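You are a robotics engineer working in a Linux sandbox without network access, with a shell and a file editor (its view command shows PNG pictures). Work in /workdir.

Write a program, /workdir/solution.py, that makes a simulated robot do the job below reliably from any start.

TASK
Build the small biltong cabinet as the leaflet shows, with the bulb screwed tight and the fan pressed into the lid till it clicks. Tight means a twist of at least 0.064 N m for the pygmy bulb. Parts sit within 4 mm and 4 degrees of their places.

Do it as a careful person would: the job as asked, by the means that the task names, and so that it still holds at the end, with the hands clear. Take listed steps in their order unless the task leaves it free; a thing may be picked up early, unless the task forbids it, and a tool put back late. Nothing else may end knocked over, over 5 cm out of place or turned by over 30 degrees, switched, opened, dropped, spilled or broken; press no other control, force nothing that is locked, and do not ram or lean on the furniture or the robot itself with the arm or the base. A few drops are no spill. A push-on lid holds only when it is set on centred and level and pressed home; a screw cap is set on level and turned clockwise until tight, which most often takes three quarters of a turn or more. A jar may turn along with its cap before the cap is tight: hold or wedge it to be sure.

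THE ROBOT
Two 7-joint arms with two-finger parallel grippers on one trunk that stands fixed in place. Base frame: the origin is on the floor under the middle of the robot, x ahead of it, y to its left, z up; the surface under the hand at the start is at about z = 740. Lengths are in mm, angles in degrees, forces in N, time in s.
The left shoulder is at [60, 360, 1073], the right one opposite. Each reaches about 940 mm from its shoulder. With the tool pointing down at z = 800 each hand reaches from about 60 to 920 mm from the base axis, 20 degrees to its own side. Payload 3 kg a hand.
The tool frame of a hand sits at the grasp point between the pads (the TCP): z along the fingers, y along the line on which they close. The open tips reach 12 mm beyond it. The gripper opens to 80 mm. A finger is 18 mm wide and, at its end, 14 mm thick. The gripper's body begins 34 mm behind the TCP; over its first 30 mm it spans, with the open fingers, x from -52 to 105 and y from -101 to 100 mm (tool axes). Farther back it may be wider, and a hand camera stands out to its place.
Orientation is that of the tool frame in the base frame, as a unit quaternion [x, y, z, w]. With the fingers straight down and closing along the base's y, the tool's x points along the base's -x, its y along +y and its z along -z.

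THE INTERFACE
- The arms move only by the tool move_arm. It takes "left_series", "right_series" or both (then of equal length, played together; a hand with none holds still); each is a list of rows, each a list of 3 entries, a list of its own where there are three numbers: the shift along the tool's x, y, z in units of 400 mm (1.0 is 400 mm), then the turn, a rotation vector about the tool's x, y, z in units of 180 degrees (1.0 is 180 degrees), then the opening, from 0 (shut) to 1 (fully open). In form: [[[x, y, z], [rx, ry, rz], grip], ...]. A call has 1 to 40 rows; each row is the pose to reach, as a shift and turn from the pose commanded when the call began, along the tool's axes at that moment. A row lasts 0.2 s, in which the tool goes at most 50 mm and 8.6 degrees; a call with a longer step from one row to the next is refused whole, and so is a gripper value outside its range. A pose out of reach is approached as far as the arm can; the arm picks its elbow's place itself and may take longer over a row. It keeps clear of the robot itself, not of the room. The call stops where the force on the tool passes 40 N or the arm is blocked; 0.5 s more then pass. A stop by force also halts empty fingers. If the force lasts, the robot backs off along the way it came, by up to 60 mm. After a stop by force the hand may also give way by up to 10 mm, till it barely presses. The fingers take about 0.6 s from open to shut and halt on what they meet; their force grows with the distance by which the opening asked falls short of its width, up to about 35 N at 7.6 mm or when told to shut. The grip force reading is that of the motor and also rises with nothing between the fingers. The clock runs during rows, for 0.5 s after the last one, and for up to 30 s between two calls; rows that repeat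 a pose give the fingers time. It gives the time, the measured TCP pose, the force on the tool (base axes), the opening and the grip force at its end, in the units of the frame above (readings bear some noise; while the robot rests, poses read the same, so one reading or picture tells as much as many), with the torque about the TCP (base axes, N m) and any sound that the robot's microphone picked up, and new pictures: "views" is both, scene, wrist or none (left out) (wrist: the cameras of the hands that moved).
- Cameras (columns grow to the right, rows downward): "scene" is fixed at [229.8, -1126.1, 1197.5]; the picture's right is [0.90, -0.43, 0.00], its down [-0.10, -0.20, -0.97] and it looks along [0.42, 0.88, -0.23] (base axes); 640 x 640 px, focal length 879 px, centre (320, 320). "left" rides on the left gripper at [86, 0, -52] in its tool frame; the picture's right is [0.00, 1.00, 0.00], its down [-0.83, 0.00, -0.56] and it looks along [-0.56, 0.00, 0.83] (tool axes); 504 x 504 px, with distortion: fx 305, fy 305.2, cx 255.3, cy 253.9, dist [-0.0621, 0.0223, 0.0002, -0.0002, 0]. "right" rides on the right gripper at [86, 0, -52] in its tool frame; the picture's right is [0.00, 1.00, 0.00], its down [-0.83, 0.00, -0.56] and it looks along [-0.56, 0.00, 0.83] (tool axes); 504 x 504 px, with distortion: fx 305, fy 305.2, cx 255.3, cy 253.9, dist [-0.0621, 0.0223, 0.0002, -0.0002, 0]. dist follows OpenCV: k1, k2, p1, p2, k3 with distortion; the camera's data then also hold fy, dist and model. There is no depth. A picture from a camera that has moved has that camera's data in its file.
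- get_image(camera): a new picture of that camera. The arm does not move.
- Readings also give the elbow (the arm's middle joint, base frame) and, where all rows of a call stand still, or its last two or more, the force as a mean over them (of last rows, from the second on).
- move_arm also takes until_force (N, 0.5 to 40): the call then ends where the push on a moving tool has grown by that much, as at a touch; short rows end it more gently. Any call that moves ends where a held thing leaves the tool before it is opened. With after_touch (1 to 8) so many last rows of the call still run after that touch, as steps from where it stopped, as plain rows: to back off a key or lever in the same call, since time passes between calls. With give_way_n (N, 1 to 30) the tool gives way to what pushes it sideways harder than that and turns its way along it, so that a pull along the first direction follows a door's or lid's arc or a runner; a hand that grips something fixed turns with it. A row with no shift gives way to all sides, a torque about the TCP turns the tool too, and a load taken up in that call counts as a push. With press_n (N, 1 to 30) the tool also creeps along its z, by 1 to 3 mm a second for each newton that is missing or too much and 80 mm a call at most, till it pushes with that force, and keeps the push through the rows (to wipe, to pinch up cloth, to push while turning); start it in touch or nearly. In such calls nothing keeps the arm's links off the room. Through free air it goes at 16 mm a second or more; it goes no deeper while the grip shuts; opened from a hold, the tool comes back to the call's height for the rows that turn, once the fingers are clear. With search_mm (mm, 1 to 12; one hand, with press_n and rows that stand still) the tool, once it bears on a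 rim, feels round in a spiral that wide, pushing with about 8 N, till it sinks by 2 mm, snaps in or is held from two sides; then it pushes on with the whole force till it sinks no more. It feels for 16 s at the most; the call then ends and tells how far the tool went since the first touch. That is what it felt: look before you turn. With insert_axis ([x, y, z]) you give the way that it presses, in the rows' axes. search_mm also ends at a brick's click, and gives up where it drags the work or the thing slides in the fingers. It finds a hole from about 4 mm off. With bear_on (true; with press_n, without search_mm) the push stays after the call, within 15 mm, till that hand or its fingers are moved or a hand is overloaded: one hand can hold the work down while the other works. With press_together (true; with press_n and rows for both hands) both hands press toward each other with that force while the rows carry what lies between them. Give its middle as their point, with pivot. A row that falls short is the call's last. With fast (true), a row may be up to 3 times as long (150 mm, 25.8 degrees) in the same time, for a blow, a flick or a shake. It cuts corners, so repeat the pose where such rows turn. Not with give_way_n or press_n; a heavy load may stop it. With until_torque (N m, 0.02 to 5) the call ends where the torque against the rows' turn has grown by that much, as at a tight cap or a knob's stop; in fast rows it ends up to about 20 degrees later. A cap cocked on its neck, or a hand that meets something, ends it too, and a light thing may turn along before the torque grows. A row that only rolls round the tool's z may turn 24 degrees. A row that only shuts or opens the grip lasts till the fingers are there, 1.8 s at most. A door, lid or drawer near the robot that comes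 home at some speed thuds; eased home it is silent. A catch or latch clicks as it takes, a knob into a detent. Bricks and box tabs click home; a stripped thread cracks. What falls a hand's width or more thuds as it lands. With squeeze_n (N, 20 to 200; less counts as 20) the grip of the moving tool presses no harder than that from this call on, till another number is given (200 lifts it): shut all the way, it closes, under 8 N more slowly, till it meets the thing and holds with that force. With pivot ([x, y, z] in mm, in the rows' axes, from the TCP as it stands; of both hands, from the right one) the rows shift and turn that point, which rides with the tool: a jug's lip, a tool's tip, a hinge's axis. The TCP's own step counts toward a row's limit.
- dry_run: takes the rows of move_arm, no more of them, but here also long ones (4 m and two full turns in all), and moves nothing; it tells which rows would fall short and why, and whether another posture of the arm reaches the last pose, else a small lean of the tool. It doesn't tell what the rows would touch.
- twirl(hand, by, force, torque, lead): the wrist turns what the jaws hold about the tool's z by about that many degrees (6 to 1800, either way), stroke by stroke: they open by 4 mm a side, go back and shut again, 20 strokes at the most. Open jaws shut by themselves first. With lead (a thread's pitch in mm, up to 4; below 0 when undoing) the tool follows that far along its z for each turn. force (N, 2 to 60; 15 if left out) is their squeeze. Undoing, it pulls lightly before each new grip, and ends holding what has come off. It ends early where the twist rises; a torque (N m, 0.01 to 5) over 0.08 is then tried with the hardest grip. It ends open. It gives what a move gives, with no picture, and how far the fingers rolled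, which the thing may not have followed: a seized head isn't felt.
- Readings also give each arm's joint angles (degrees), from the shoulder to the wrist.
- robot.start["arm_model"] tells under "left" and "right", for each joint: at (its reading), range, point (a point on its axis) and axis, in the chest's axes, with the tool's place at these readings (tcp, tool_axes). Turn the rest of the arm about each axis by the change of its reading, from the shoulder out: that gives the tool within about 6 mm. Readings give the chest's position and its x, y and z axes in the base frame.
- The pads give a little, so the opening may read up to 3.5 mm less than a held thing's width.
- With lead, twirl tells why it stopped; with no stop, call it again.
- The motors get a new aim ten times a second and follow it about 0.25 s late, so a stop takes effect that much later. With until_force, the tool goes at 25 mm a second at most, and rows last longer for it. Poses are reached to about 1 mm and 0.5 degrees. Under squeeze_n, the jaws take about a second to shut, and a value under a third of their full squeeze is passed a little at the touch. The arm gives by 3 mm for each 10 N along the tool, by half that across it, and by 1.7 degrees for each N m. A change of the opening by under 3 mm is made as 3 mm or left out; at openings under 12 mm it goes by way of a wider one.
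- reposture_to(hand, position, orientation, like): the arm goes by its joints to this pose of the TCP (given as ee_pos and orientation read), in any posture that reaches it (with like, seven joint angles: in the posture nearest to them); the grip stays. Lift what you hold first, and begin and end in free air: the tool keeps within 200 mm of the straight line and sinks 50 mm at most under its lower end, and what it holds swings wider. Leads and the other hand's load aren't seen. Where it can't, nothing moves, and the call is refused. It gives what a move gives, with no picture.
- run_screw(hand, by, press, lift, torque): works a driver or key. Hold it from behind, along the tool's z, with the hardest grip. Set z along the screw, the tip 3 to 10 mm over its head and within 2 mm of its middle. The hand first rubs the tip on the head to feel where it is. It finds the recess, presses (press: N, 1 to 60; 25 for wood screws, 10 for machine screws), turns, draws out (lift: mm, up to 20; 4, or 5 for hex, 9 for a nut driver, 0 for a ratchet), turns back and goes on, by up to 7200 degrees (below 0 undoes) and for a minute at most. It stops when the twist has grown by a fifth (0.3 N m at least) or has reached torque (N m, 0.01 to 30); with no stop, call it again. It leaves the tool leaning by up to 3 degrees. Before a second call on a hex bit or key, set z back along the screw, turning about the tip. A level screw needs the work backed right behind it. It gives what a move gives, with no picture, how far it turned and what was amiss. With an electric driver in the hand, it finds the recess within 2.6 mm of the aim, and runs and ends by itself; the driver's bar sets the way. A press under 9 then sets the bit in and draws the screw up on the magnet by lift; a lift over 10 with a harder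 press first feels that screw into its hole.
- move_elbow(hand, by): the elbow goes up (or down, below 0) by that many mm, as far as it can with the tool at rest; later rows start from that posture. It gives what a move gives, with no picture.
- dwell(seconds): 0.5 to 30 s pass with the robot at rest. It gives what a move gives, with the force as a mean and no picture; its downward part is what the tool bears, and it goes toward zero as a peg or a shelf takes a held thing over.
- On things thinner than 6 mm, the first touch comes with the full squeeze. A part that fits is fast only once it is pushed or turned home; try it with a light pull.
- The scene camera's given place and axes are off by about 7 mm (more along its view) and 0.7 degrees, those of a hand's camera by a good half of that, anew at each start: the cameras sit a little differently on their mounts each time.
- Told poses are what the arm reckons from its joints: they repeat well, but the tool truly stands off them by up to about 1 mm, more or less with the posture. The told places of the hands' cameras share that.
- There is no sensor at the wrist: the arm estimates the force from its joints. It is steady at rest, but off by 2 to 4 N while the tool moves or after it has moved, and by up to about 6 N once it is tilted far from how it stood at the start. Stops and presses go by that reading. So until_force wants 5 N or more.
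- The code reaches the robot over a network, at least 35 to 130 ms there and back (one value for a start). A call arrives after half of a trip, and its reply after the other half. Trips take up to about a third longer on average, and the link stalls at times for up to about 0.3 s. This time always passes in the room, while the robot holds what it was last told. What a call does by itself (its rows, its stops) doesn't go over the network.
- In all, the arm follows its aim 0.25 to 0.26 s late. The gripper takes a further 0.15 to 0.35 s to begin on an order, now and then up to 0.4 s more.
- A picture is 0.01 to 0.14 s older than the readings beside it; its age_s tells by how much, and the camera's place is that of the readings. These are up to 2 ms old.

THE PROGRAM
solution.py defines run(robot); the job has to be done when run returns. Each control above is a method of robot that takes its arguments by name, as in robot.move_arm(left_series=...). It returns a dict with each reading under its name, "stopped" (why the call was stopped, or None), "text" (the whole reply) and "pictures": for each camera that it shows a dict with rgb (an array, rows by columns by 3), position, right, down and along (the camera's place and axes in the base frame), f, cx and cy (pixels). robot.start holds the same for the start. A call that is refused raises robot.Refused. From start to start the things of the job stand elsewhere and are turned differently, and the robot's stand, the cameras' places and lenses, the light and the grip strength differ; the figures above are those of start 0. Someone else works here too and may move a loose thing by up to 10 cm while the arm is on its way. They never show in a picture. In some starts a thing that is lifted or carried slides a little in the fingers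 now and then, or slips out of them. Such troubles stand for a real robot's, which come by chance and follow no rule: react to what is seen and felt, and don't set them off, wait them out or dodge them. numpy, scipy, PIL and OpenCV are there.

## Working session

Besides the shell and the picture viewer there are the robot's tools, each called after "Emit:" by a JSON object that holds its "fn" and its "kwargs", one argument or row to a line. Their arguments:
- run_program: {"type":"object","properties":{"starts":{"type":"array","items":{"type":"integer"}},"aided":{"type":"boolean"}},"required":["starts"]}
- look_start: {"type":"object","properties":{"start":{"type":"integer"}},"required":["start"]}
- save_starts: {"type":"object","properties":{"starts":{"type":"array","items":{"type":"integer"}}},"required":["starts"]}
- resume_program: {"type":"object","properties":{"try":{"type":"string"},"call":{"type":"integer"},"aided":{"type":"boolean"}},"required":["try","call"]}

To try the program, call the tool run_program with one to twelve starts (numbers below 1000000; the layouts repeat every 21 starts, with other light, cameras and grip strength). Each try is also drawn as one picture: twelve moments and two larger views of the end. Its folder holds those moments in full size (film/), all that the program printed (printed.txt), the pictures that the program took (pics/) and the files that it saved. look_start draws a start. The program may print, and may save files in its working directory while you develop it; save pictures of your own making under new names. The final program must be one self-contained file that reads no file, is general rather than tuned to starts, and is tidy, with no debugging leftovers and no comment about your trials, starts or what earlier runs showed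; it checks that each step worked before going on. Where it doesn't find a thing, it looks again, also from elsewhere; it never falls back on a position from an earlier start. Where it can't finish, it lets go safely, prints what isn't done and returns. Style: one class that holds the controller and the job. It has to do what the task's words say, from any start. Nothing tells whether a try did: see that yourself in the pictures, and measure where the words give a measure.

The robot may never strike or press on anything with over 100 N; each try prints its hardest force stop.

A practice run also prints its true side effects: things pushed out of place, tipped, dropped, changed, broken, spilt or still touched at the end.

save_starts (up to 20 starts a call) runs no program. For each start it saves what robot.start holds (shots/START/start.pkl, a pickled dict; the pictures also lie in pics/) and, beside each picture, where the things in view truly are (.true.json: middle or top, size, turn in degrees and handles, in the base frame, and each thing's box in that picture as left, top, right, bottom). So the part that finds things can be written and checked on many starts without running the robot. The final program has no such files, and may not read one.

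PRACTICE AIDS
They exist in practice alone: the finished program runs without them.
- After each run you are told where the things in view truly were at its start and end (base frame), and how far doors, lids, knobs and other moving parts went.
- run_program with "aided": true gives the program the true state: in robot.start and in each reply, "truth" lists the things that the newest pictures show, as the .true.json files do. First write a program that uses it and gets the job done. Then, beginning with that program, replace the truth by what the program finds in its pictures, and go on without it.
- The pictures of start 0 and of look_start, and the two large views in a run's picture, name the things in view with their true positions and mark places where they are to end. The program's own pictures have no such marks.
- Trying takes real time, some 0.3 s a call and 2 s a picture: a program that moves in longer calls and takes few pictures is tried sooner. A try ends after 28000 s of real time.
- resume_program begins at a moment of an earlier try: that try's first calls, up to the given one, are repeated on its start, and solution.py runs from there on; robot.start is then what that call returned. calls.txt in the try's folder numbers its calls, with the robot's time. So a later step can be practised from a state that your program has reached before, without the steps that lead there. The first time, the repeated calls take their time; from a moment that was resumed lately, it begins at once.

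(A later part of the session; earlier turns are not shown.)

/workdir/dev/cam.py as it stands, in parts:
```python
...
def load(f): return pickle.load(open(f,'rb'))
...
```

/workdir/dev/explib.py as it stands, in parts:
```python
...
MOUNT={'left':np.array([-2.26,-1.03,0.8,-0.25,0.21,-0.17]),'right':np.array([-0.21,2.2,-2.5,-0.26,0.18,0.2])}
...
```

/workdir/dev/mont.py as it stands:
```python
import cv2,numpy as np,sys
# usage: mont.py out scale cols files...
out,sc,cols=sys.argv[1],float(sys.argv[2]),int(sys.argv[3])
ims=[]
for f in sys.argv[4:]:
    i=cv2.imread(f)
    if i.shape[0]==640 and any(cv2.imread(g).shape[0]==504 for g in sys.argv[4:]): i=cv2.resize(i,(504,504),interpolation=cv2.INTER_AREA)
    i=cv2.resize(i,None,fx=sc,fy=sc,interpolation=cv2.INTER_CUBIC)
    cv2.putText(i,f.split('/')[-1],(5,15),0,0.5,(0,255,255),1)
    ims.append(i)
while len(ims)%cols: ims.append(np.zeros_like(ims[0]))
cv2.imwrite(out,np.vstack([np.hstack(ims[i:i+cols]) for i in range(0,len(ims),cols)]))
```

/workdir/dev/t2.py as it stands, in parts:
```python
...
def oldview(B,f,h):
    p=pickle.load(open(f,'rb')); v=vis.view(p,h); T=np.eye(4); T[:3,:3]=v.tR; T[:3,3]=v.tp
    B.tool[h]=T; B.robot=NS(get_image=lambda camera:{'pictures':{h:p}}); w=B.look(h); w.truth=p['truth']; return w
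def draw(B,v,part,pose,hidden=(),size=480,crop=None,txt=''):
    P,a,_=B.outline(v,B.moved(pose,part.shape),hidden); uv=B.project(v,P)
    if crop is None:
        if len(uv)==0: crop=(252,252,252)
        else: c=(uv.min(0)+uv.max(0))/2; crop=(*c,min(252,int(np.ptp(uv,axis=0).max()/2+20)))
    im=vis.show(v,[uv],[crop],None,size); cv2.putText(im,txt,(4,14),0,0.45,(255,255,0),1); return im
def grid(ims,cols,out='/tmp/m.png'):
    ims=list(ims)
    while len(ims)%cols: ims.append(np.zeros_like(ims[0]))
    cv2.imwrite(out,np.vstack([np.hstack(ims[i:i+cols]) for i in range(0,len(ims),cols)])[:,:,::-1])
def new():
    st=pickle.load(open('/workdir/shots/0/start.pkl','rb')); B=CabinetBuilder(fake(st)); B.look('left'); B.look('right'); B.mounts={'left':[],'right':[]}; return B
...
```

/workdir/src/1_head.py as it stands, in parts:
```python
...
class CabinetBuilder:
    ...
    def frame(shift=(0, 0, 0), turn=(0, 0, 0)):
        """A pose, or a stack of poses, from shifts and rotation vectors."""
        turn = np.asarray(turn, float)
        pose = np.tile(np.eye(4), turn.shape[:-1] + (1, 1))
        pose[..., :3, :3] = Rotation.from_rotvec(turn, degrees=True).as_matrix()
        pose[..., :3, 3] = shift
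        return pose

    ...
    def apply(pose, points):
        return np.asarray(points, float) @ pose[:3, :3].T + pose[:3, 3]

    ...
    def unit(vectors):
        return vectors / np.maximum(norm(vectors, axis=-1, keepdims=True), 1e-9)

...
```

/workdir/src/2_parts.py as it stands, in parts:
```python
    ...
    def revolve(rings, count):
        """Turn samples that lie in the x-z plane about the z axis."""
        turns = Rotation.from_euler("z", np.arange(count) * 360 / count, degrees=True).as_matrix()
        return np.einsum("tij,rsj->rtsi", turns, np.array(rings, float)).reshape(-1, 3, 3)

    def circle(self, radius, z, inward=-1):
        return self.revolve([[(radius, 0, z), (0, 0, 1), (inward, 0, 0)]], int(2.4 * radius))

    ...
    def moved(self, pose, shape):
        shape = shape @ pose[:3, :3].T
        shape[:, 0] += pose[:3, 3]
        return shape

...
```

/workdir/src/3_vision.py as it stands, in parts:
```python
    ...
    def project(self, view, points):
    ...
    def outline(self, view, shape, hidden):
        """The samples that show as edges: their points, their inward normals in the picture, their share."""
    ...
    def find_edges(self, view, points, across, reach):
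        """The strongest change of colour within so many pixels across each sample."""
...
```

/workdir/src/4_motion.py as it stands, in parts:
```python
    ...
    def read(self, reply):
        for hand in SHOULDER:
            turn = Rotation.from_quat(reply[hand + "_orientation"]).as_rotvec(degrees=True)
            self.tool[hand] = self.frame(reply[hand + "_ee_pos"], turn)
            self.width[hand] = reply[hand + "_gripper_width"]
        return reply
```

```bash
cd /workdir; cut -c1-300 runs/005_start0/printed.txt | head -70; python3 - <<'E'
import pickle
st=pickle.load(open('shots/0/start.pkl','rb'))
print([k for k in st]); print(st['arm_model']['left'])
E
```

```text
TRUTH [('cabinet base', [822.0, 193.0, 768.0], -79.0, 0, [740.0, 797.0])]
right t 2.7 at [ 450.5 -349.5 1049.9] err [ 0.5  0.5 -0.1] [0. 0. 0.] F [-0.4, 2.4, -0.5] T [-0.22, -0.03, -0.03] w 79.9 0.0 q [10.3, -26.5, -8.4, 148.6, -4.5, 57.8, 5.2]  
left t 5.1 at [ 550.5  399.3 1079.8] err [ 0.5 -0.7 -0.2] [0.23 0.23 0.11] F [-0.5, -1.6, 0.4] T [0.09, -0.04, -0.01] w 79.9 0.0 q [-33.0, -10.9, 27.3, 128.2, 5.3, 61.9, -8.6]  
left t 7.1 at [762.2 193.2 999.8] err [ 0.2  0.2 -0.2] [0.23 0.23 0.11] F [-0.9, -2.8, -0.8] T [0.08, -0.03, 0.06] w 79.9 0.1 q [-8.0, 38.8, 29.7, 77.5, -19.7, 69.0, 23.5]  
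pitch 0
left t 8.5 at [821.7 192.7 861.6] err [-0.3 -0.3  1.6] [ 0.22 -0.14 -0.15] F [-2.2, -4.1, 1.7] T [0.35, -0.23, 0.04] w 56.2 0.0 q [-2.6, 61.8, 27.2, 57.6, -26.3, 65.8, 9.9]  
left t 11.6 at [821.8 192.8 797.1] err [-0.2 -0.2  0.1] [ 0.23 -0.02 -0.15] F [-0.9, -3.3, 1.6] T [0.18, -0.08, 0.11] w 56.2 0.1 q [-1.3, 67.8, 25.2, 55.7, -26.9, 61.4, 9.9]  
TRUTH [('cabinet base', [822.0, 193.0, 768.0], -79.0, 0, [740.0, 797.0])]
left t 13.5 at [821.7 192.7 796.6] err [-0.1 -0.1 -0.5] [-0.13 -0.1   0.23] F [-1.4, -2.5, 3.9] T [-0.05, -0.16, 0.1] w 27.4 35.2 q [-1.3, 67.8, 25.1, 55.7, -26.8, 61.3, 10.0]  
   F [-1.4, -2.8, 3.9] [-0.04, -0.16, 0.11] [821.7, 192.7, 796.6] 27.4
left t 16.6 at [822.1 193.6 814.8] err [ 0.1  0.6 -1.2] [0. 0. 0.] F [0.7, -1.4, -5.4] T [0.14, 0.07, 0.14] w 26.6 35.1 q [-1.7, 65.8, 25.4, 56.8, -26.4, 62.3, 9.8]  
   F [0.6, -1.3, -5.2] [0.16, 0.08, 0.13] [822.1, 193.6, 814.8] 26.6
TRUTH [('cabinet base', [823.0, 195.0, 786.0], -84.0, 0, [757.0, 815.0])]
left t 20.9 at [610.3 170.1 816. ] err [0.3 0.1 0. ] [-0.02 -0.11  0.18] F [-0.3, -2.1, -5.3] T [0.09, 0.06, 0.1] w 26.6 34.9 q [-15.0, 34.9, 33.5, 118.4, -32.6, 35.9, 17.6]  
   F [0.4, -1.5, -4.8] [-0.04, 0.12, -0.03] [610.6, 169.9, 815.8] 26.6
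TRUTH [('cabinet base', [611.0, 170.0, 787.0], -95.0, 0, [758.0, 816.0])]
left t 23.7 at [610.6 169.9 797. ] err [ 0.6 -0.1  1. ] [-0.   -0.    0.29] F [-2.1, -1.6, -6.1] T [0.23, -0.05, 0.18] w 26.6 35.2 q [-13.7, 37.2, 31.7, 117.6, -34.1, 34.4, 18.6] STOP stopped in row 6 (left hand): the force on the tool passed its limit at 40 N (the readings are from after the stop);
   F [-1.6, -1.7, -6.8] [0.19, -0.04, 0.13] [610.6, 169.9, 797.1] 26.6
left t 26.4 at [610.6 169.9 797.1] err [0.  0.  0.1] [-0.14 -0.09  0.  ] F [-1.8, -1.8, 0.7] T [0.2, -0.06, 0.09] w 55.4 0.0 q [-13.7, 37.2, 31.7, 117.6, -34.1, 34.3, 18.5]  
left t 27.9 at [610.2 170.3 879.8] err [ 0.2  0.3 -0.2] [-0.11  0.02  0.  ] F [-0.4, -1.9, 0.9] T [0.12, -0.04, 0.09] w 79.6 0.1 q [-18.8, 27.1, 38.6, 119.5, -25.3, 41.5, 12.9]  
TRUTH [('cabinet base', [611.0, 170.0, 768.0], -95.0, 0, [740.0, 797.0])]
left t 29.6 at [646.7 169.9 857.6] err [ 0.1 -0.1  1. ] [-0.03  0.02 -0.11] F [-0.1, -2.7, 1.8] T [0.38, -0.05, -0.23] w 79.6 0.0 q [-7.7, 49.5, 31.4, 81.4, -13.6, 83.8, 25.0]  
left t 30.7 at [641.2 170.4 937. ] err [0.2 0.4 0.6] [-0.14 -0.09 -0.08] F [-0.7, -1.4, 0.8] T [0.09, -0.07, -0.12] w 79.6 0.1 q [-10.1, 42.6, 34.8, 81.7, -11.5, 90.4, 25.6]  
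left t 32.2 at [567.6 170.3 913.9] err [0.2 0.3 0.2] [-0.11 -0.   -0.23] F [2.3, -2.0, 3.0] T [0.19, 0.3, 0.02] w 79.6 0.0 q [-17.6, 15.2, 38.1, 128.3, -14.4, 40.4, 30.3]  
left t 34.5 at [589.1 133.4 914.1] err [0.4 0.3 0.4] [-0.06  0.1   0.  ] F [0.7, -4.2, 0.6] T [0.32, 0.12, 0.1] w 79.6 0.0 q [-5.7, 19.2, 29.4, 121.0, -13.5, 43.0, 92.4]  
left t 38.2 at [588.9 207.8 914.2] err [0.2 0.9 0.5] [-0.   -0.   -0.26] F [-0.1, -1.4, 1.3] T [0.06, -0.05, 0.01] w 79.6 0.0 q [-30.9, 19.4, 47.3, 126.1, -21.1, 42.5, -29.6]  
left t 39.9 at [610.4 175.7 920.4] err [0.4 0.4 0.4] [-0.14 -0.09  0.07] F [-0.8, -3.2, 1.2] T [0.18, -0.05, -0.01] w 79.6 0.1 q [-20.3, 27.0, 45.7, 113.6, -38.7, 59.9, -43.0]  
left t 45.2 at [610.3 164.9 920.3] err [0.3 0.2 0.3] [-0.27  0.32 -0.04] F [0.6, -2.5, 3.1] T [0.19, -0.02, -0.14] w 79.6 0.2 q [-10.0, 18.2, 27.5, 122.8, 10.7, 37.4, 97.7]  
left t 48.4 at [511.6 171.  996.6] err [0.2 1.  0. ] [-0.23 -0.   -0.34] F [-1.6, -1.2, 0.1] T [0.24, -0.16, 0.11] w 79.6 0.0 q [-11.5, -5.3, 34.0, 135.5, 4.1, 48.9, 19.3]  
left t 51.5 at [610.2 269.4 996.9] err [0.2 0.8 0.3] [-0.24  0.24 -0.  ] F [0.5, -3.1, 2.3] T [0.24, 0.06, 0.01] w 79.6 0.1 q [-16.7, 7.3, 26.5, 121.7, -3.8, 52.1, -78.1]  
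left t 54.6 at [622.3 131.6 884.6] err [0.  0.5 0.3] [ 0.13 -0.14  0.09] F [-0.7, -3.1, 3.2] T [0.25, -0.18, -0.12] w 79.6 0.1 q [11.8, 39.6, 17.0, 88.0, -19.9, 81.7, 31.9]  
left t 56.3 at [622.6 207.8 885.3] err [ 0.3 -1.1  1. ] [-0.13 -0.14 -0.09] F [0.5, -2.0, 4.3] T [0.15, -0.13, -0.01] w 79.6 0.0 q [-16.0, 31.3, 27.5, 107.3, 10.6, 60.5, 6.7]  
   fine [-12.6 -37.8  64.7] 28.19
   fine [-0.6 -1.7  1.1] 0.43
   fine [0.3 0.6 0.1] 0.54
   fine [-0.2 -0.3  0. ] 0.26
   fine [-0.2 -0.3  0. ] 0.26
left t 61.9 at [609.7 169.3 950. ] err [-0.5  0.   0.1] [0. 0. 0.] F [0.1, -3.0, 2.0] T [0.25, 0.04, 0.05] w 79.6 0.1 q [-4.1, 15.4, 24.0, 118.9, -8.3, 47.2, 24.9]  
left t 62.7 at [609.7 169.3 949.9] err [-0.5  0.  -0.1] [0. 0. 0.] F [0.0, -3.0, 1.9] T [0.28, 0.04, 0.03] w 79.6 0.0 q [-4.1, 15.4, 24.0, 118.9, -8.3, 47.2, 24.9]  
left t 63.5 at [609.7 169.3 949.9] err [0.5 0.  0. ] [0. 0. 0.] F [0.0, -3.1, 1.8] T [0.26, 0.04, 0.04] w 79.6 0.0 q [-4.1, 15.4, 24.0, 118.9, -8.3, 47.2, 24.9]  
left t 64.3 at [610.3 170.3 949.8] err [ 0.6  0.5 -0.1] [0. 0. 0.] F [-1.1, -2.6, 3.2] T [0.18, -0.15, 0.1] w 79.6 0.1 q [-4.2, 15.4, 23.9, 118.9, -8.2, 47.2, 24.7]  
left t 65.1 at [610.2 170.2 949.7] err [-0.1 -0.6 -0.1] [0. 0. 0.] F [-1.1, -2.7, 3.2] T [0.18, -0.14, 0.11] w 79.6 0.1 q [-4.2, 15.4, 23.9, 118.9, -8.2, 47.2, 24.8]  
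left t 65.9 at [610.3 170.2 949.8] err [0.1 0.5 0.1] [0. 0. 0.] F [-1.0, -2.6, 3.1] T [0.17, -0.13, 0.1] w 79.6 0.1 q [-4.2, 15.4, 23.9, 118.9, -8.2, 47.2, 24.8]  
left t 66.7 at [610.2 170.6 951.2] err [-0.1  0.4  0.9] [0. 0. 0.] F [-1.2, -3.5, 2.9] T [0.22, -0.11, 0.12] w 79.6 0.0 q [-4.2, 15.3, 24.0, 118.8, -8.2, 47.4, 24.7]  
left t 67.5 at [610.2 170.5 951.1] err [ 0.  -0.1  0.4] [0. 0. 0.] F [-1.1, -3.4, 2.9] T [0.22, -0.1, 0.13] w 79.6 0.0 q [-4.2, 15.3, 24.0, 118.8, -8.2, 47.3, 24.7]  
left t 68.3 at [610.2 170.5 951.1] err [-0.2 -0.2  0. ] [0. 0. 0.] F [-1.2, -3.4, 2.9] T [0.24, -0.09, 0.11] w 79.6 0.1 q [-4.2, 15.3, 24.0, 118.8, -8.2, 47.3, 24.7]  
left t 70.5 at [ 450.9  449.4 1051.7] err [ 0.9 -0.6  1.7] [ 0.11 -0.   -0.11] F [0.1, -2.1, 3.0] T [0.19, 0.13, 0.11] w 79.6 0.0 q [-20.2, -24.7, 7.0, 146.9, 3.3, 57.6, -15.7]  
right t 73.5 at [ 4.9970e+02 -9.0000e-01  1.0503e+03] err [-0.3 -0.9  0.3] [0. 0. 0.] F [-0.5, 2.4, -1.1] T [-0.14, -0.05, -0.17] w 79.9 0.0 q [25.1, 4.6, 14.5, 116.1, -1.3, 59.4, 40.2]  
right t 75.7 at [605.4 147.9 894.1] err [-23.5 -33.   32.4] [ 0.89 -3.33 -5.37] F [0.2, 1.8, -1.4] T [-0.19, -0.08, -0.13] w 79.9 0.0 q [38.2, 72.8, 13.3, 25.8, -8.0, 98.0, 19.5]  
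right t 77.4 at [604.6 148.6 895.3] err [ -7.6 -22.7 -44. ] [ 0.86 -3.32 -4.88] F [0.3, 1.5, -2.1] T [-0.22, -0.02, -0.12] w 79.9 0.0 q [38.3, 72.5, 13.3, 26.2, -8.1, 98.0, 19.2]  
right t 79.2 at [568.5 170.4 913.9] err [1.1 0.4 0.2] [ 0.    0.23 -0.23] F [-0.1, 0.0, -0.3] T [-0.01, -0.07, -0.09] w 79.9 0.1 q [41.9, 43.1, 5.7, 78.1, -4.4, 59.2, 48.6]  
right t 81.5 at [588.9 133.6 913.2] err [ 0.2  0.5 -0.5] [-0.06  0.1   0.26] F [0.6, 2.4, -1.5] T [-0.22, -0.11, -0.08] w 79.9 0.0 q [31.0, 41.7, 15.8, 82.0, -12.4, 58.0, -10.8]  
right t 84.7 at [573.9 192.3 913.7] err [0.8 1.  0. ] [ 0.03  0.11 -0.38] F [-0.6, 0.2, -1.5] T [0.04, -0.2, -0.08] w 79.9 0.2 q [46.7, 47.3, 0.5, 70.4, -0.3, 62.3, 77.5]  
right t 88.7 at [610.1 165.7 919.6] err [ 0.1  1.  -0.4] [0.06 0.01 0.08] F [-1.7, 0.9, -0.3] T [-0.14, -0.18, -0.22] w 79.9 0.1 q [41.9, 64.3, 11.8, 38.3, -20.5, 89.6, -39.7]  
right t 90.4 at [632.1 133.6 914.2] err [0.8 0.5 0.5] [ 0.18 -0.37 -0.1 ] F [0.6, 1.2, -0.4] T [-0.13, -0.12, -0.06] w 79.9 0.1 q [26.4, 49.5, 21.7, 70.1, -18.5, 63.4, -70.6]  
right t 93.5 at [525.9 121.3 996.1] err [ 1.3  0.6 -0.5] [-0.05 -0.25 -0.34] F [0.1, 1.6, -1.1] T [-0.09, -0.05, -0.08] w 79.9 0.1 q [36.7, 25.2, 10.8, 95.4, -5.6, 59.7, 19.8]  
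right t 95.0 at [541.  102.1 882.7] err [-0.2  0.9  0. ] [-0.12 -0.32  0.12] F [-0.6, 2.9, -1.8] T [-0.03, -0.25, -0.14] w 79.9 0.1 q [34.4, 28.9, 8.0, 118.4, -15.4, 8.2, 10.2]  
right t 97.1 at [670.3  15.7 850.3] err [0.3 0.7 0.3] [ 0.11 -0.11 -0.23] F [-2.8, 2.3, -0.6] T [-0.08, -0.39, -0.22] w 47.9 0.1 q [30.8, 44.7, 1.0, 85.2, -0.9, 50.1, 32.3]  
right t 100.3 at [670.7  15.6 786.2] err [0.7 0.6 0.2] [ 0.11 -0.23 -0.11] F [-1.7, 0.3, -0.7] T [0.04, -0.25, -0.05] w 47.9 0.1 q [30.8, 51.3, 0.9, 83.7, -1.0, 44.7, 32.3]  
right t 103.3 at [670.5  15.4 785.9] err [-0.2 -0.2 -0.3] [0. 0. 0.] F [-1.8, 0.2, -1.1] T [0.09, -0.21, -0.1] w 26.6 17.0 q [30.9, 51.3, 0.9, 83.7, -1.1, 44.8, 32.3]  
   F [-1.8, 0.2, -1.0] [0.09, -0.21, -0.11] [670.4, 15.4, 785.9] 26.6
right t 106.0 at [670.   15.2 799.9] err [ 0.   0.2 -0.1] [0. 0. 0.] F [-1.0, 1.9, -2.1] T [-0.14, -0.24, -0.11] w 26.6 17.4 q [30.8, 49.7, 1.0, 84.4, -1.0, 45.7, 32.3]  
   F [-1.0, 1.9, -2.1] [-0.14, -0.23, -0.1] [670.0, 15.3, 799.9] 26.6
right t 108.0 at [670.5  14.8 869.5] err [ 0.5 -0.2 -0.5] [-0.11  0.11 -0.  ] F [0.7, 1.0, -1.6] T [-0.01, -0.01, -0.11] w 26.6 21.6 q [30.7, 42.7, 1.1, 85.5, -1.0, 51.6, 32.2]  
TRUTH [('cabinet base', [611.0, 170.0, 768.0], -95.0, 0, [740.0, 797.0])]
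right t 110.3 at [611.7 168.9 870.1] err [ 0.7 -1.1  0.1] [0. 0. 0.] F [0.7, 2.4, -0.5] T [-0.24, 0.11, -0.29] w 26.6 20.3 q [42.2, 52.9, 2.5, 67.2, -2.4, 59.7, 45.0]  
   fine [ -0.7   1.1 -22.1] 0.28
   fine [-0.3 -0.5 -1.6] 0.26
   fine [ 1.1 -0.7  2.3] 0.43
   fine [-0.3 -0.2 -0.6] 0.28
['stopped', 'text', 't', 'left_ee_pos', 'left_orientation', 'left_ft_force', 'left_ft_torque', 'left_gripper_width', 'left_finger_force', 'left_joint angles', 'left_elbow', 'right_ee_pos', 'right_orientation', 'right_ft_force', 'right_ft_torque', 'right_gripper_width', 'right_finger_force', 'right_joint angles', 'right_elbow', 'chest position', 'chest axes', 'pictures', 'arm_model']
{'at': [-51.05, -21.8, -4.23, 142.57, -1.96, 59.27, -53.95], 'range': [[-164.0, 164.0], [-99.0, 99.0], [-164.0, 164.0], [6.0, 174.0], [-164.0, 164.0], [-33.0, 179.0], [-209.0, 119.0]], 'point': [[60.0, 360.0, 0.0], [60.0, 360.0, 0.0], [-13.8, 268.7, 293.4], [29.5, 332.0, 324.0], [245.9, 634.6, 198.1], [245.9, 634.6, 198.1], [297.4, 705.8, 91.0]], 'axis': [[0.0, 0.0, -1.0], [-0.7776, 0.6287, 0.0], [0.2335, 0.2888, -0.9285], [-0.8185, 0.5738, -0.0274], [-0.5044, -0.6952, 0.5122], [-0.8086, 0.5883, 0.0021], [0.0025, -0.0001, 1.0]], 'slides': [False, False, False, False, False, False, False], 'tcp': [297.1, 705.8, -9.0], 'tool_axes': [[-1.0, -0.0002, 0.0025], [-0.0002, 1.0, 0.0001], [-0.0025, 0.0001, -1.0]]}
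```

```bash
cd /workdir; python3 dev/mont.py /tmp/m.png 1 3 runs/005_start0/x_cl1.png runs/005_start0/x_cr2.png runs/010_start0/x_po2.png runs/010_start0/x_pa2.png runs/010_start0/x_rod0.png runs/020_start0/x_f7.png; cat runs/006_start0/printed.txt runs/007_start0/printed.txt runs/008_start0/printed.txt| cut -c1-400 | head -60
```

```text
   F [-0.4, 1.0, -0.7] [-0.06, -0.18, -0.15] [611.0, 169.8, 848.7] 26.6
right t 117.6 at [611.2 170.6 842.1] err [ 0.2  0.6 -0.9] [-0.11  0.11 -0.11] F [-1.6, 0.4, -0.1] T [0.1, -0.29, -0.06] w 26.6 20.9 q [42.3, 55.9, 2.5, 65.9, -2.4, 58.3, 45.1]  
right t 120.3 at [611.6 170.4 834. ] err [ 0.6  0.4 19. ] [-0.11  0.11 -0.11] F [-0.5, 1.3, -0.2] T [0.03, -0.11, -0.06] w 26.3 20.1 q [42.3, 56.7, 2.4, 65.8, -2.4, 57.7, 45.1] STOP stopped in row 10 (right hand): the force on the tool changed by as much as was asked; the commanded pose now lies on the row's line, as far along as the tool got
   F [-0.7, 1.3, 0.0] [0.02, -0.1, -0.05] [611.6, 170.4, 834.0] 26.3
TRUTH [('pygmy bulb', [611.0, 170.0, 819.0], -90.0, 0, [792.0, 847.0])]
   F [-3.1, -1.2, 6.8] [-0.04, -0.03, -0.05] [611.7, 170.4, 833.9] 26.3
TRUTH [('pygmy bulb', [611.0, 170.0, 819.0], -90.0, 0, [792.0, 847.0])]
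   F [-0.4, 0.1, -1.3] [0.02, -0.01, -0.09] [611.4, 170.0, 829.5] 41.4
TRUTH [('pygmy bulb', [611.0, 170.0, 814.0], -89.0, 0, [786.0, 841.0])]
182.4 None [42.5, 56.5, 2.1, 67.1, -2.0, 55.9, 44.6]
   F [-1.3, 1.9, -1.4] [-0.12, -0.21, -0.16] [610.6, 170.2, 826.5] 41.0
TRUTH [('pygmy bulb', [611.0, 170.0, 811.0], -76.0, 0, [784.0, 839.0])]
223.6 None [34.5, 57.3, 14.2, 67.8, -14.5, 55.5, -22.7]
   F [0.0, 1.7, -2.4] [-0.16, 0.0, -0.02] [610.7, 170.2, 826.4] 41.0
TRUTH [('pygmy bulb', [611.0, 170.0, 811.0], -80.0, 0, [784.0, 839.0])]
237.9 None [34.8, 57.3, 13.8, 67.7, -13.8, 55.5, -19.9]
   F [-0.8, 1.6, -1.3] [-0.17, -0.11, -0.2] [610.7, 170.1, 826.4] 41.0
TRUTH [('pygmy bulb', [611.0, 170.0, 811.0], -85.0, 0, [784.0, 839.0])]
252.2 None [35.2, 57.2, 13.1, 67.8, -13.0, 55.3, -16.0]
TRUTH [('cabinet base', [611.0, 170.0, 768.0], -95.0, 0, [740.0, 797.0])]
t: 222.2
left_ee_pos: [451.1, 449.3, 1051.6]
left_orientation: [0.0, 1.0, 0.003, -0.001]
left_ft_force: [-0.5, -1.1, 2.9]
left_mean force: [-0.54, -1.14, 2.81]
left_ft_torque: [0.03, 0.02, 0.11]
left_gripper_width: 79.6
left_finger_force: 0.0
left_joint angles: [-20.1, -24.5, 7.0, 146.7, 3.1, 57.7, -15.4]
left_elbow: [10.0, 330.9, 1393.9]
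right_ee_pos: [610.5, 169.8, 826.8]
right_orientation: [-0.585, 0.811, 0.001, 0.007]
right_ft_force: [0.2, 1.5, -2.4]
right_mean force: [0.21, 1.47, -2.38]
right_ft_torque: [-0.06, -0.17, -0.1]
right_gripper_width: 41.0
right_finger_force: 0.1
right_joint angles: [34.7, 57.5, 14.0, 67.3, -14.3, 56.1, -21.4]
right_elbow: [302.9, -167.1, 1175.9]
chest position: [-0.0, -0.1, 1073.1]
chest axes: [[1.0, 0.0, 0.0], [0.0, 1.0, 0.0], [0.0, 0.0, 1.0]]
stops so far: 1, the hardest at 40 N
fingers rolled: 321.0
strokes: 4
stopped: the twist at the wrist rose to the torque asked for
['stopped', 'text', 't', 'left_ee_pos', 'left_orientation', 'left_ft_force', 'left_mean force', 'left_ft_torque', 'left_gripper_width', 'left_finger_force', 'left_joint angles', 'left_elbow', 'right_ee_pos', 'right_orientation', 'right_ft_force', 'right_mean force', 'right_ft_torque', 'right_gripper_width', 'right_finger_force', 'right_joint angles', 'right_elbow', 'chest position', 'chest axes', 
   F [0.2, 1.5, -2.4] [-0.06, -0.16, -0.1] [610.5, 169.8, 826.8] 41.0
TRUTH [('pygmy bulb', [611.0, 170.0, 811.0], -77.0, 0, [784.0, 839.0])]
t: 236.2
left_ee_pos: [451.1, 449.3, 1051.6]
left_orientation: [0.0, 1.0, 0.003, -0.001]
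left_ft_force: [-0.5, -1.7, 2.0]
left_mean force: [-0.52, -1.77, 2.06]
left_ft_torque: [0.14, 0.01, 0.03]
left_gripper_width: 79.6
left_finger_force: 0.0
left_joint angles: [-20.1, -24.5, 7.0, 146.7, 3.1, 57.7, -15.4]
left_elbow: [10.0, 330.9, 1393.9]
right_ee_pos: [610.5, 169.8, 826.8]
right_orientation: [-0.566, 0.824, 0.001, 0.006]
```

View /tmp/m.png

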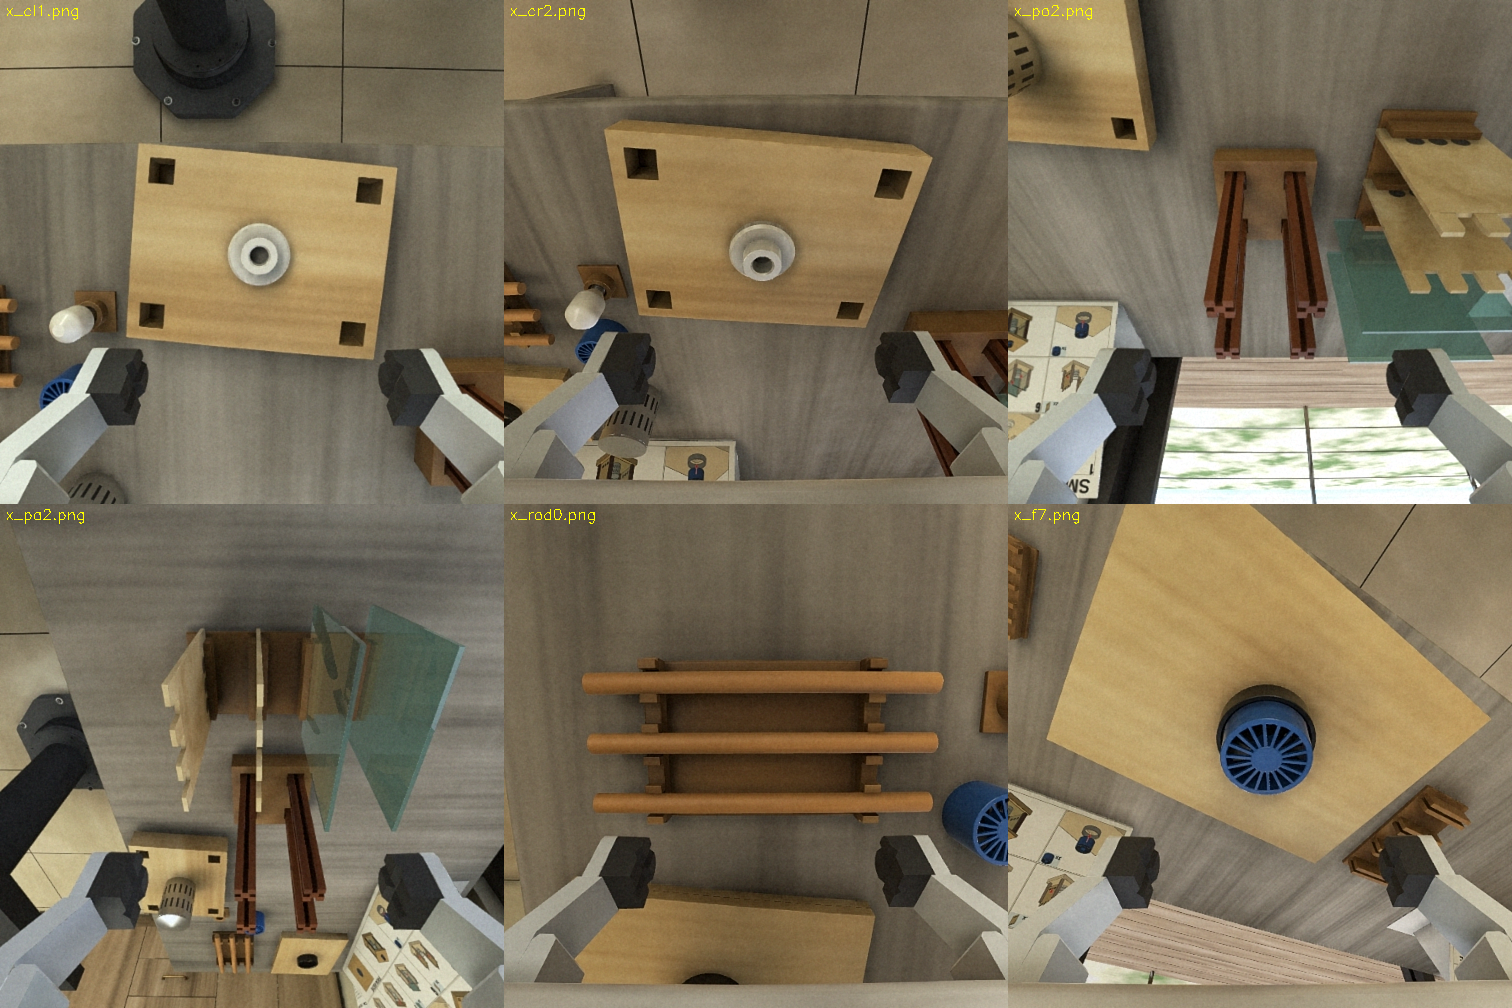

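```bash
cd /workdir; grep -v "^left_\|^right_\|^chest" runs/008_start0/printed.txt | cut -c1-230 | head -48; echo; grep "TXT\|SOCK" runs/011_start0/printed.txt | cut -c1-300; grep -h " w [0-9.]* 3[0-9]" runs/01[4-9]_start0/printed.txt | sed 's/.* w \([0-9.]* [0-9.]*\).*/\1/' | sort | uniq -c | head -20
```

```text
   TXT stops so far: 1, the hardest at 40 N
   TXT fingers rolled: 280.0
   TXT strokes: 9
TRUTH [('pygmy bulb', [611.0, 170.0, 812.0], -18.0, 0, [784.0, 839.0])]
torque 0.03
    267.0 ['fingers rolled: 32.0', 'strokes: 2', 'stopped: the twist at the wrist rose to the torque asked for']
TRUTH [('pygmy bulb', [611.0, 170.0, 811.0], -67.0, 0, [784.0, 839.0])]
[([611.0, 170.0, 768.0], -95.0)]
torque 0.04
    279.8 ['fingers rolled: 2.0', 'strokes: 2', 'stopped: the twist at the wrist rose to the torque asked for']
TRUTH [('pygmy bulb', [611.0, 170.0, 811.0], -70.0, 0, [784.0, 839.0])]
[([611.0, 170.0, 768.0], -95.0)]
torque 0.05
    293.2 ['fingers rolled: 2.0', 'strokes: 2', 'stopped: the twist at the wrist rose to the torque asked for']
TRUTH [('pygmy bulb', [611.0, 170.0, 811.0], -73.0, 0, [784.0, 839.0])]
[([611.0, 170.0, 768.0], -95.0)]
torque 0.064
    306.1 ['fingers rolled: 2.0', 'strokes: 2', 'stopped: the twist at the wrist rose to the torque asked for']
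TRUTH [('pygmy bulb', [611.0, 170.0, 811.0], -79.0, 0, [784.0, 839.0])]
[([611.0, 170.0, 768.0], -95.0)]
torque 0.08
    319.5 ['fingers rolled: 2.0', 'strokes: 2', 'stopped: the twist at the wrist rose to the torque asked for']
TRUTH [('pygmy bulb', [611.0, 170.0, 811.0], -82.0, 0, [784.0, 839.0])]
[([611.0, 170.0, 768.0], -95.0)]
torque 0.1
    333.0 ['fingers rolled: 2.0', 'strokes: 2', 'stopped: the twist at the wrist rose to the torque asked for']
TRUTH [('pygmy bulb', [611.0, 170.0, 811.0], -86.0, 0, [784.0, 839.0])]
[([611.0, 170.0, 768.0], -95.0)]
torque 0.12
    346.1 ['fingers rolled: 2.0', 'strokes: 2', 'stopped: the twist at the wrist rose to the torque asked for']
TRUTH [('pygmy bulb', [611.0, 170.0, 811.0], -87.0, 0, [784.0, 839.0])]
[([611.0, 170.0, 768.0], -95.0)]
torque 0.15
    359.8 ['fingers rolled: 2.0', 'strokes: 2', 'stopped: the twist at the wrist rose to the torque asked for']
TRUTH [('pygmy bulb', [611.0, 170.0, 811.0], -88.0, 0, [784.0, 839.0])]
[([611.0, 170.0, 768.0], -95.0)]
torque 0.2
    372.6 ['fingers rolled: 2.0', 'strokes: 2', 'stopped: the twist at the wrist rose to the torque asked for']
TRUTH [('pygmy bulb', [611.0, 170.0, 811.0], -89.0, 0, [784.0, 839.0])]
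[([611.0, 170.0, 768.0], -95.0)]
torque 0.3
    386.1 ['fingers rolled: 8.0', 'strokes: 2', 'stopped: the twist at the wrist rose to the torque asked for']
TRUTH [('pygmy bulb', [611.0, 170.0, 811.0], -87.0, 0, [784.0, 839.0])]
[([611.0, 170.0, 768.0], -95.0)]
torque 0.5
    402.2 ['fingers rolled: 90.0', 'strokes: 2']
TRUTH [('pygmy bulb', [611.0, 169.0, 811.0], -93.0, 0, [783.0, 838.0])]
[([611.0, 169.0, 768.0], -98.0)]

SOCK [661.70871764  79.1808955  774.30001683]
   TXT left joints allow a turn about the tool's z of: [260.0, -100.0]
   TXT the left tool went since the first touch: [5.2, -1.1, -1.0]
   TXT stops so far: 1, the hardest at 40 N
SOCK [542.24939819  90.55942772 774.30001683]
   TXT left joints allow a turn about the tool's z of: [270.0, -90.0]
   TXT the left tool went since the first touch: [5.1, -2.0, -0.7]
   TXT stops so far: 1, the hardest at 40 N
      2 10.8 34.6
      1 10.8 34.7
      3 10.8 34.8
      2 10.8 35.0
      1 10.8 35.7
      1 4.0 34.6
      1 4.0 34.8
      2 4.0 35.0
      1 4.0 35.4
      1 4.0 35.8
      1 44.6 35.1
      1 44.6 35.2
      1 44.6 35.3
      1 5.0 34.5
      1 52.9 32.9
      1 52.9 33.2
      1 53.6 34.9
      2 53.6 35.1
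      1 53.6 35.4
```

```bash
cd /workdir; cat > dev/t8.py <<'E'
from t2 import *
from scipy.optimize import least_squares
B=new(); ims=[]
for h,n,k in(('left','cl',11),):
    V=[oldview(B,f'/workdir/runs/005_start0/x_{n}{i}.pkl',h) for i in range(k)]
    B.mount_error[h]=B.frame(vis.MOUNT[h][:3],vis.MOUNT[h][3:])
    p=B.parts['base']; P,q=B.fit(V[1],p,B.frame((610.5,170.5,740),(0,0,-3)),(12,12,1,0,0,8))
    for g in ([26,39.],[13.75,57.]):
      g=np.array(g)
      for reach in (4,3,2,1.5):
        M=[]
        for v in V:
            S=B.moved(P,B.revolve([[(g[0],0,g[1]),(0,0,1),(-1,0,0)]],48)); pts,a,_=B.outline(v,S,[]); M.append((a,*B.find_edges(v,pts,a,reach)))
        f=lambda g:np.concatenate([((B.project(v,B.moved(P,B.revolve([[(g[0],0,g[1]),(0,0,1),(-1,0,0)]],48))[:,0])-e)*a).sum(1)*k for v,(a,e,k) in zip(V,M)])
        g=least_squares(f,g,loss='cauchy',f_scale=0.5).x
      print(g,np.median(abs(f(g))))
      for i in (0,2): ims.append(draw(B,V[i],NS(shape=B.circle(g[0],g[1])),P))
grid(ims,4)
E
cd dev; python3 t8.py
```

```text
Traceback (most recent call last):
  File "/workdir/dev/t8.py", line 15, in <module>
    g=least_squares(f,g,loss='cauchy',f_scale=0.5).x
      ~~~~~~~~~~~~~^^^^^^^^^^^^^^^^^^^^^^^^^^^^^^^
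  File "/workdir/dev/t8.py", line 14, in <lambda>
    f=lambda g:np.concatenate([((B.project(v,B.moved(P,B.revolve([[(g[0],0,g[1]),(0,0,1),(-1,0,0)]],48))[:,0])-e)*a).sum(1)*k for v,(a,e,k) in zip(V,M)])
                                 ~~~~~~~~~~~~~~~~~~~~~~~~~~~~~~~~~~~~~~~~~~~~~~~~~~~~~~~~~~~~~~~~~~~~~~~~~~~~~^~
ValueError: operands could not be broadcast together with shapes (48,2) (46,2) 
```

View /tmp/m.png

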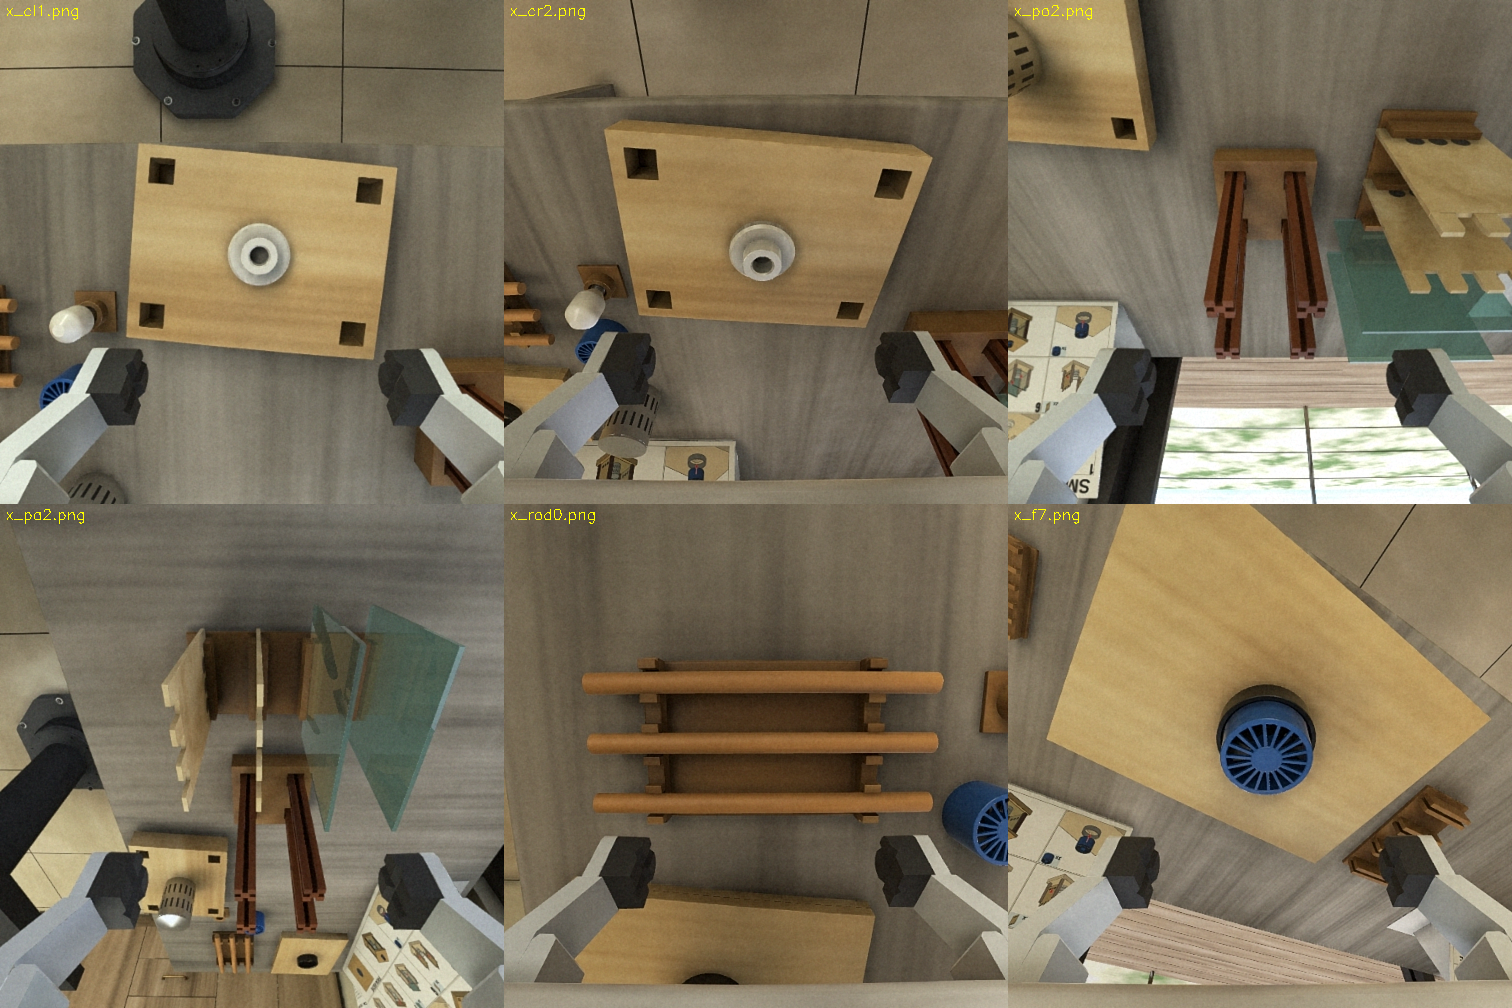

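```bash
cd /workdir/dev; python3 - <<'E'
s=open('t8.py').read()
s=s.replace("M.append((a,*B.find_edges(v,pts,a,reach)))","M.append((a,*B.find_edges(v,pts,a,reach),B.unit(B.apply(inv(P),pts)*(1,1,0))))")
s=s.replace("B.moved(P,B.revolve([[(g[0],0,g[1]),(0,0,1),(-1,0,0)]],48))[:,0])-e)*a).sum(1)*k for v,(a,e,k) in","B.apply(P,u*g[0]+(0,0,g[1])))-e)*a).sum(1)*k for v,(a,e,k,u) in")
open('t8.py','w').write(s)
E
python3 t8.py
```

```text
[25.08 40.01] 0.3409024145146717
[13.91 55.67] 0.37949735816612473
```

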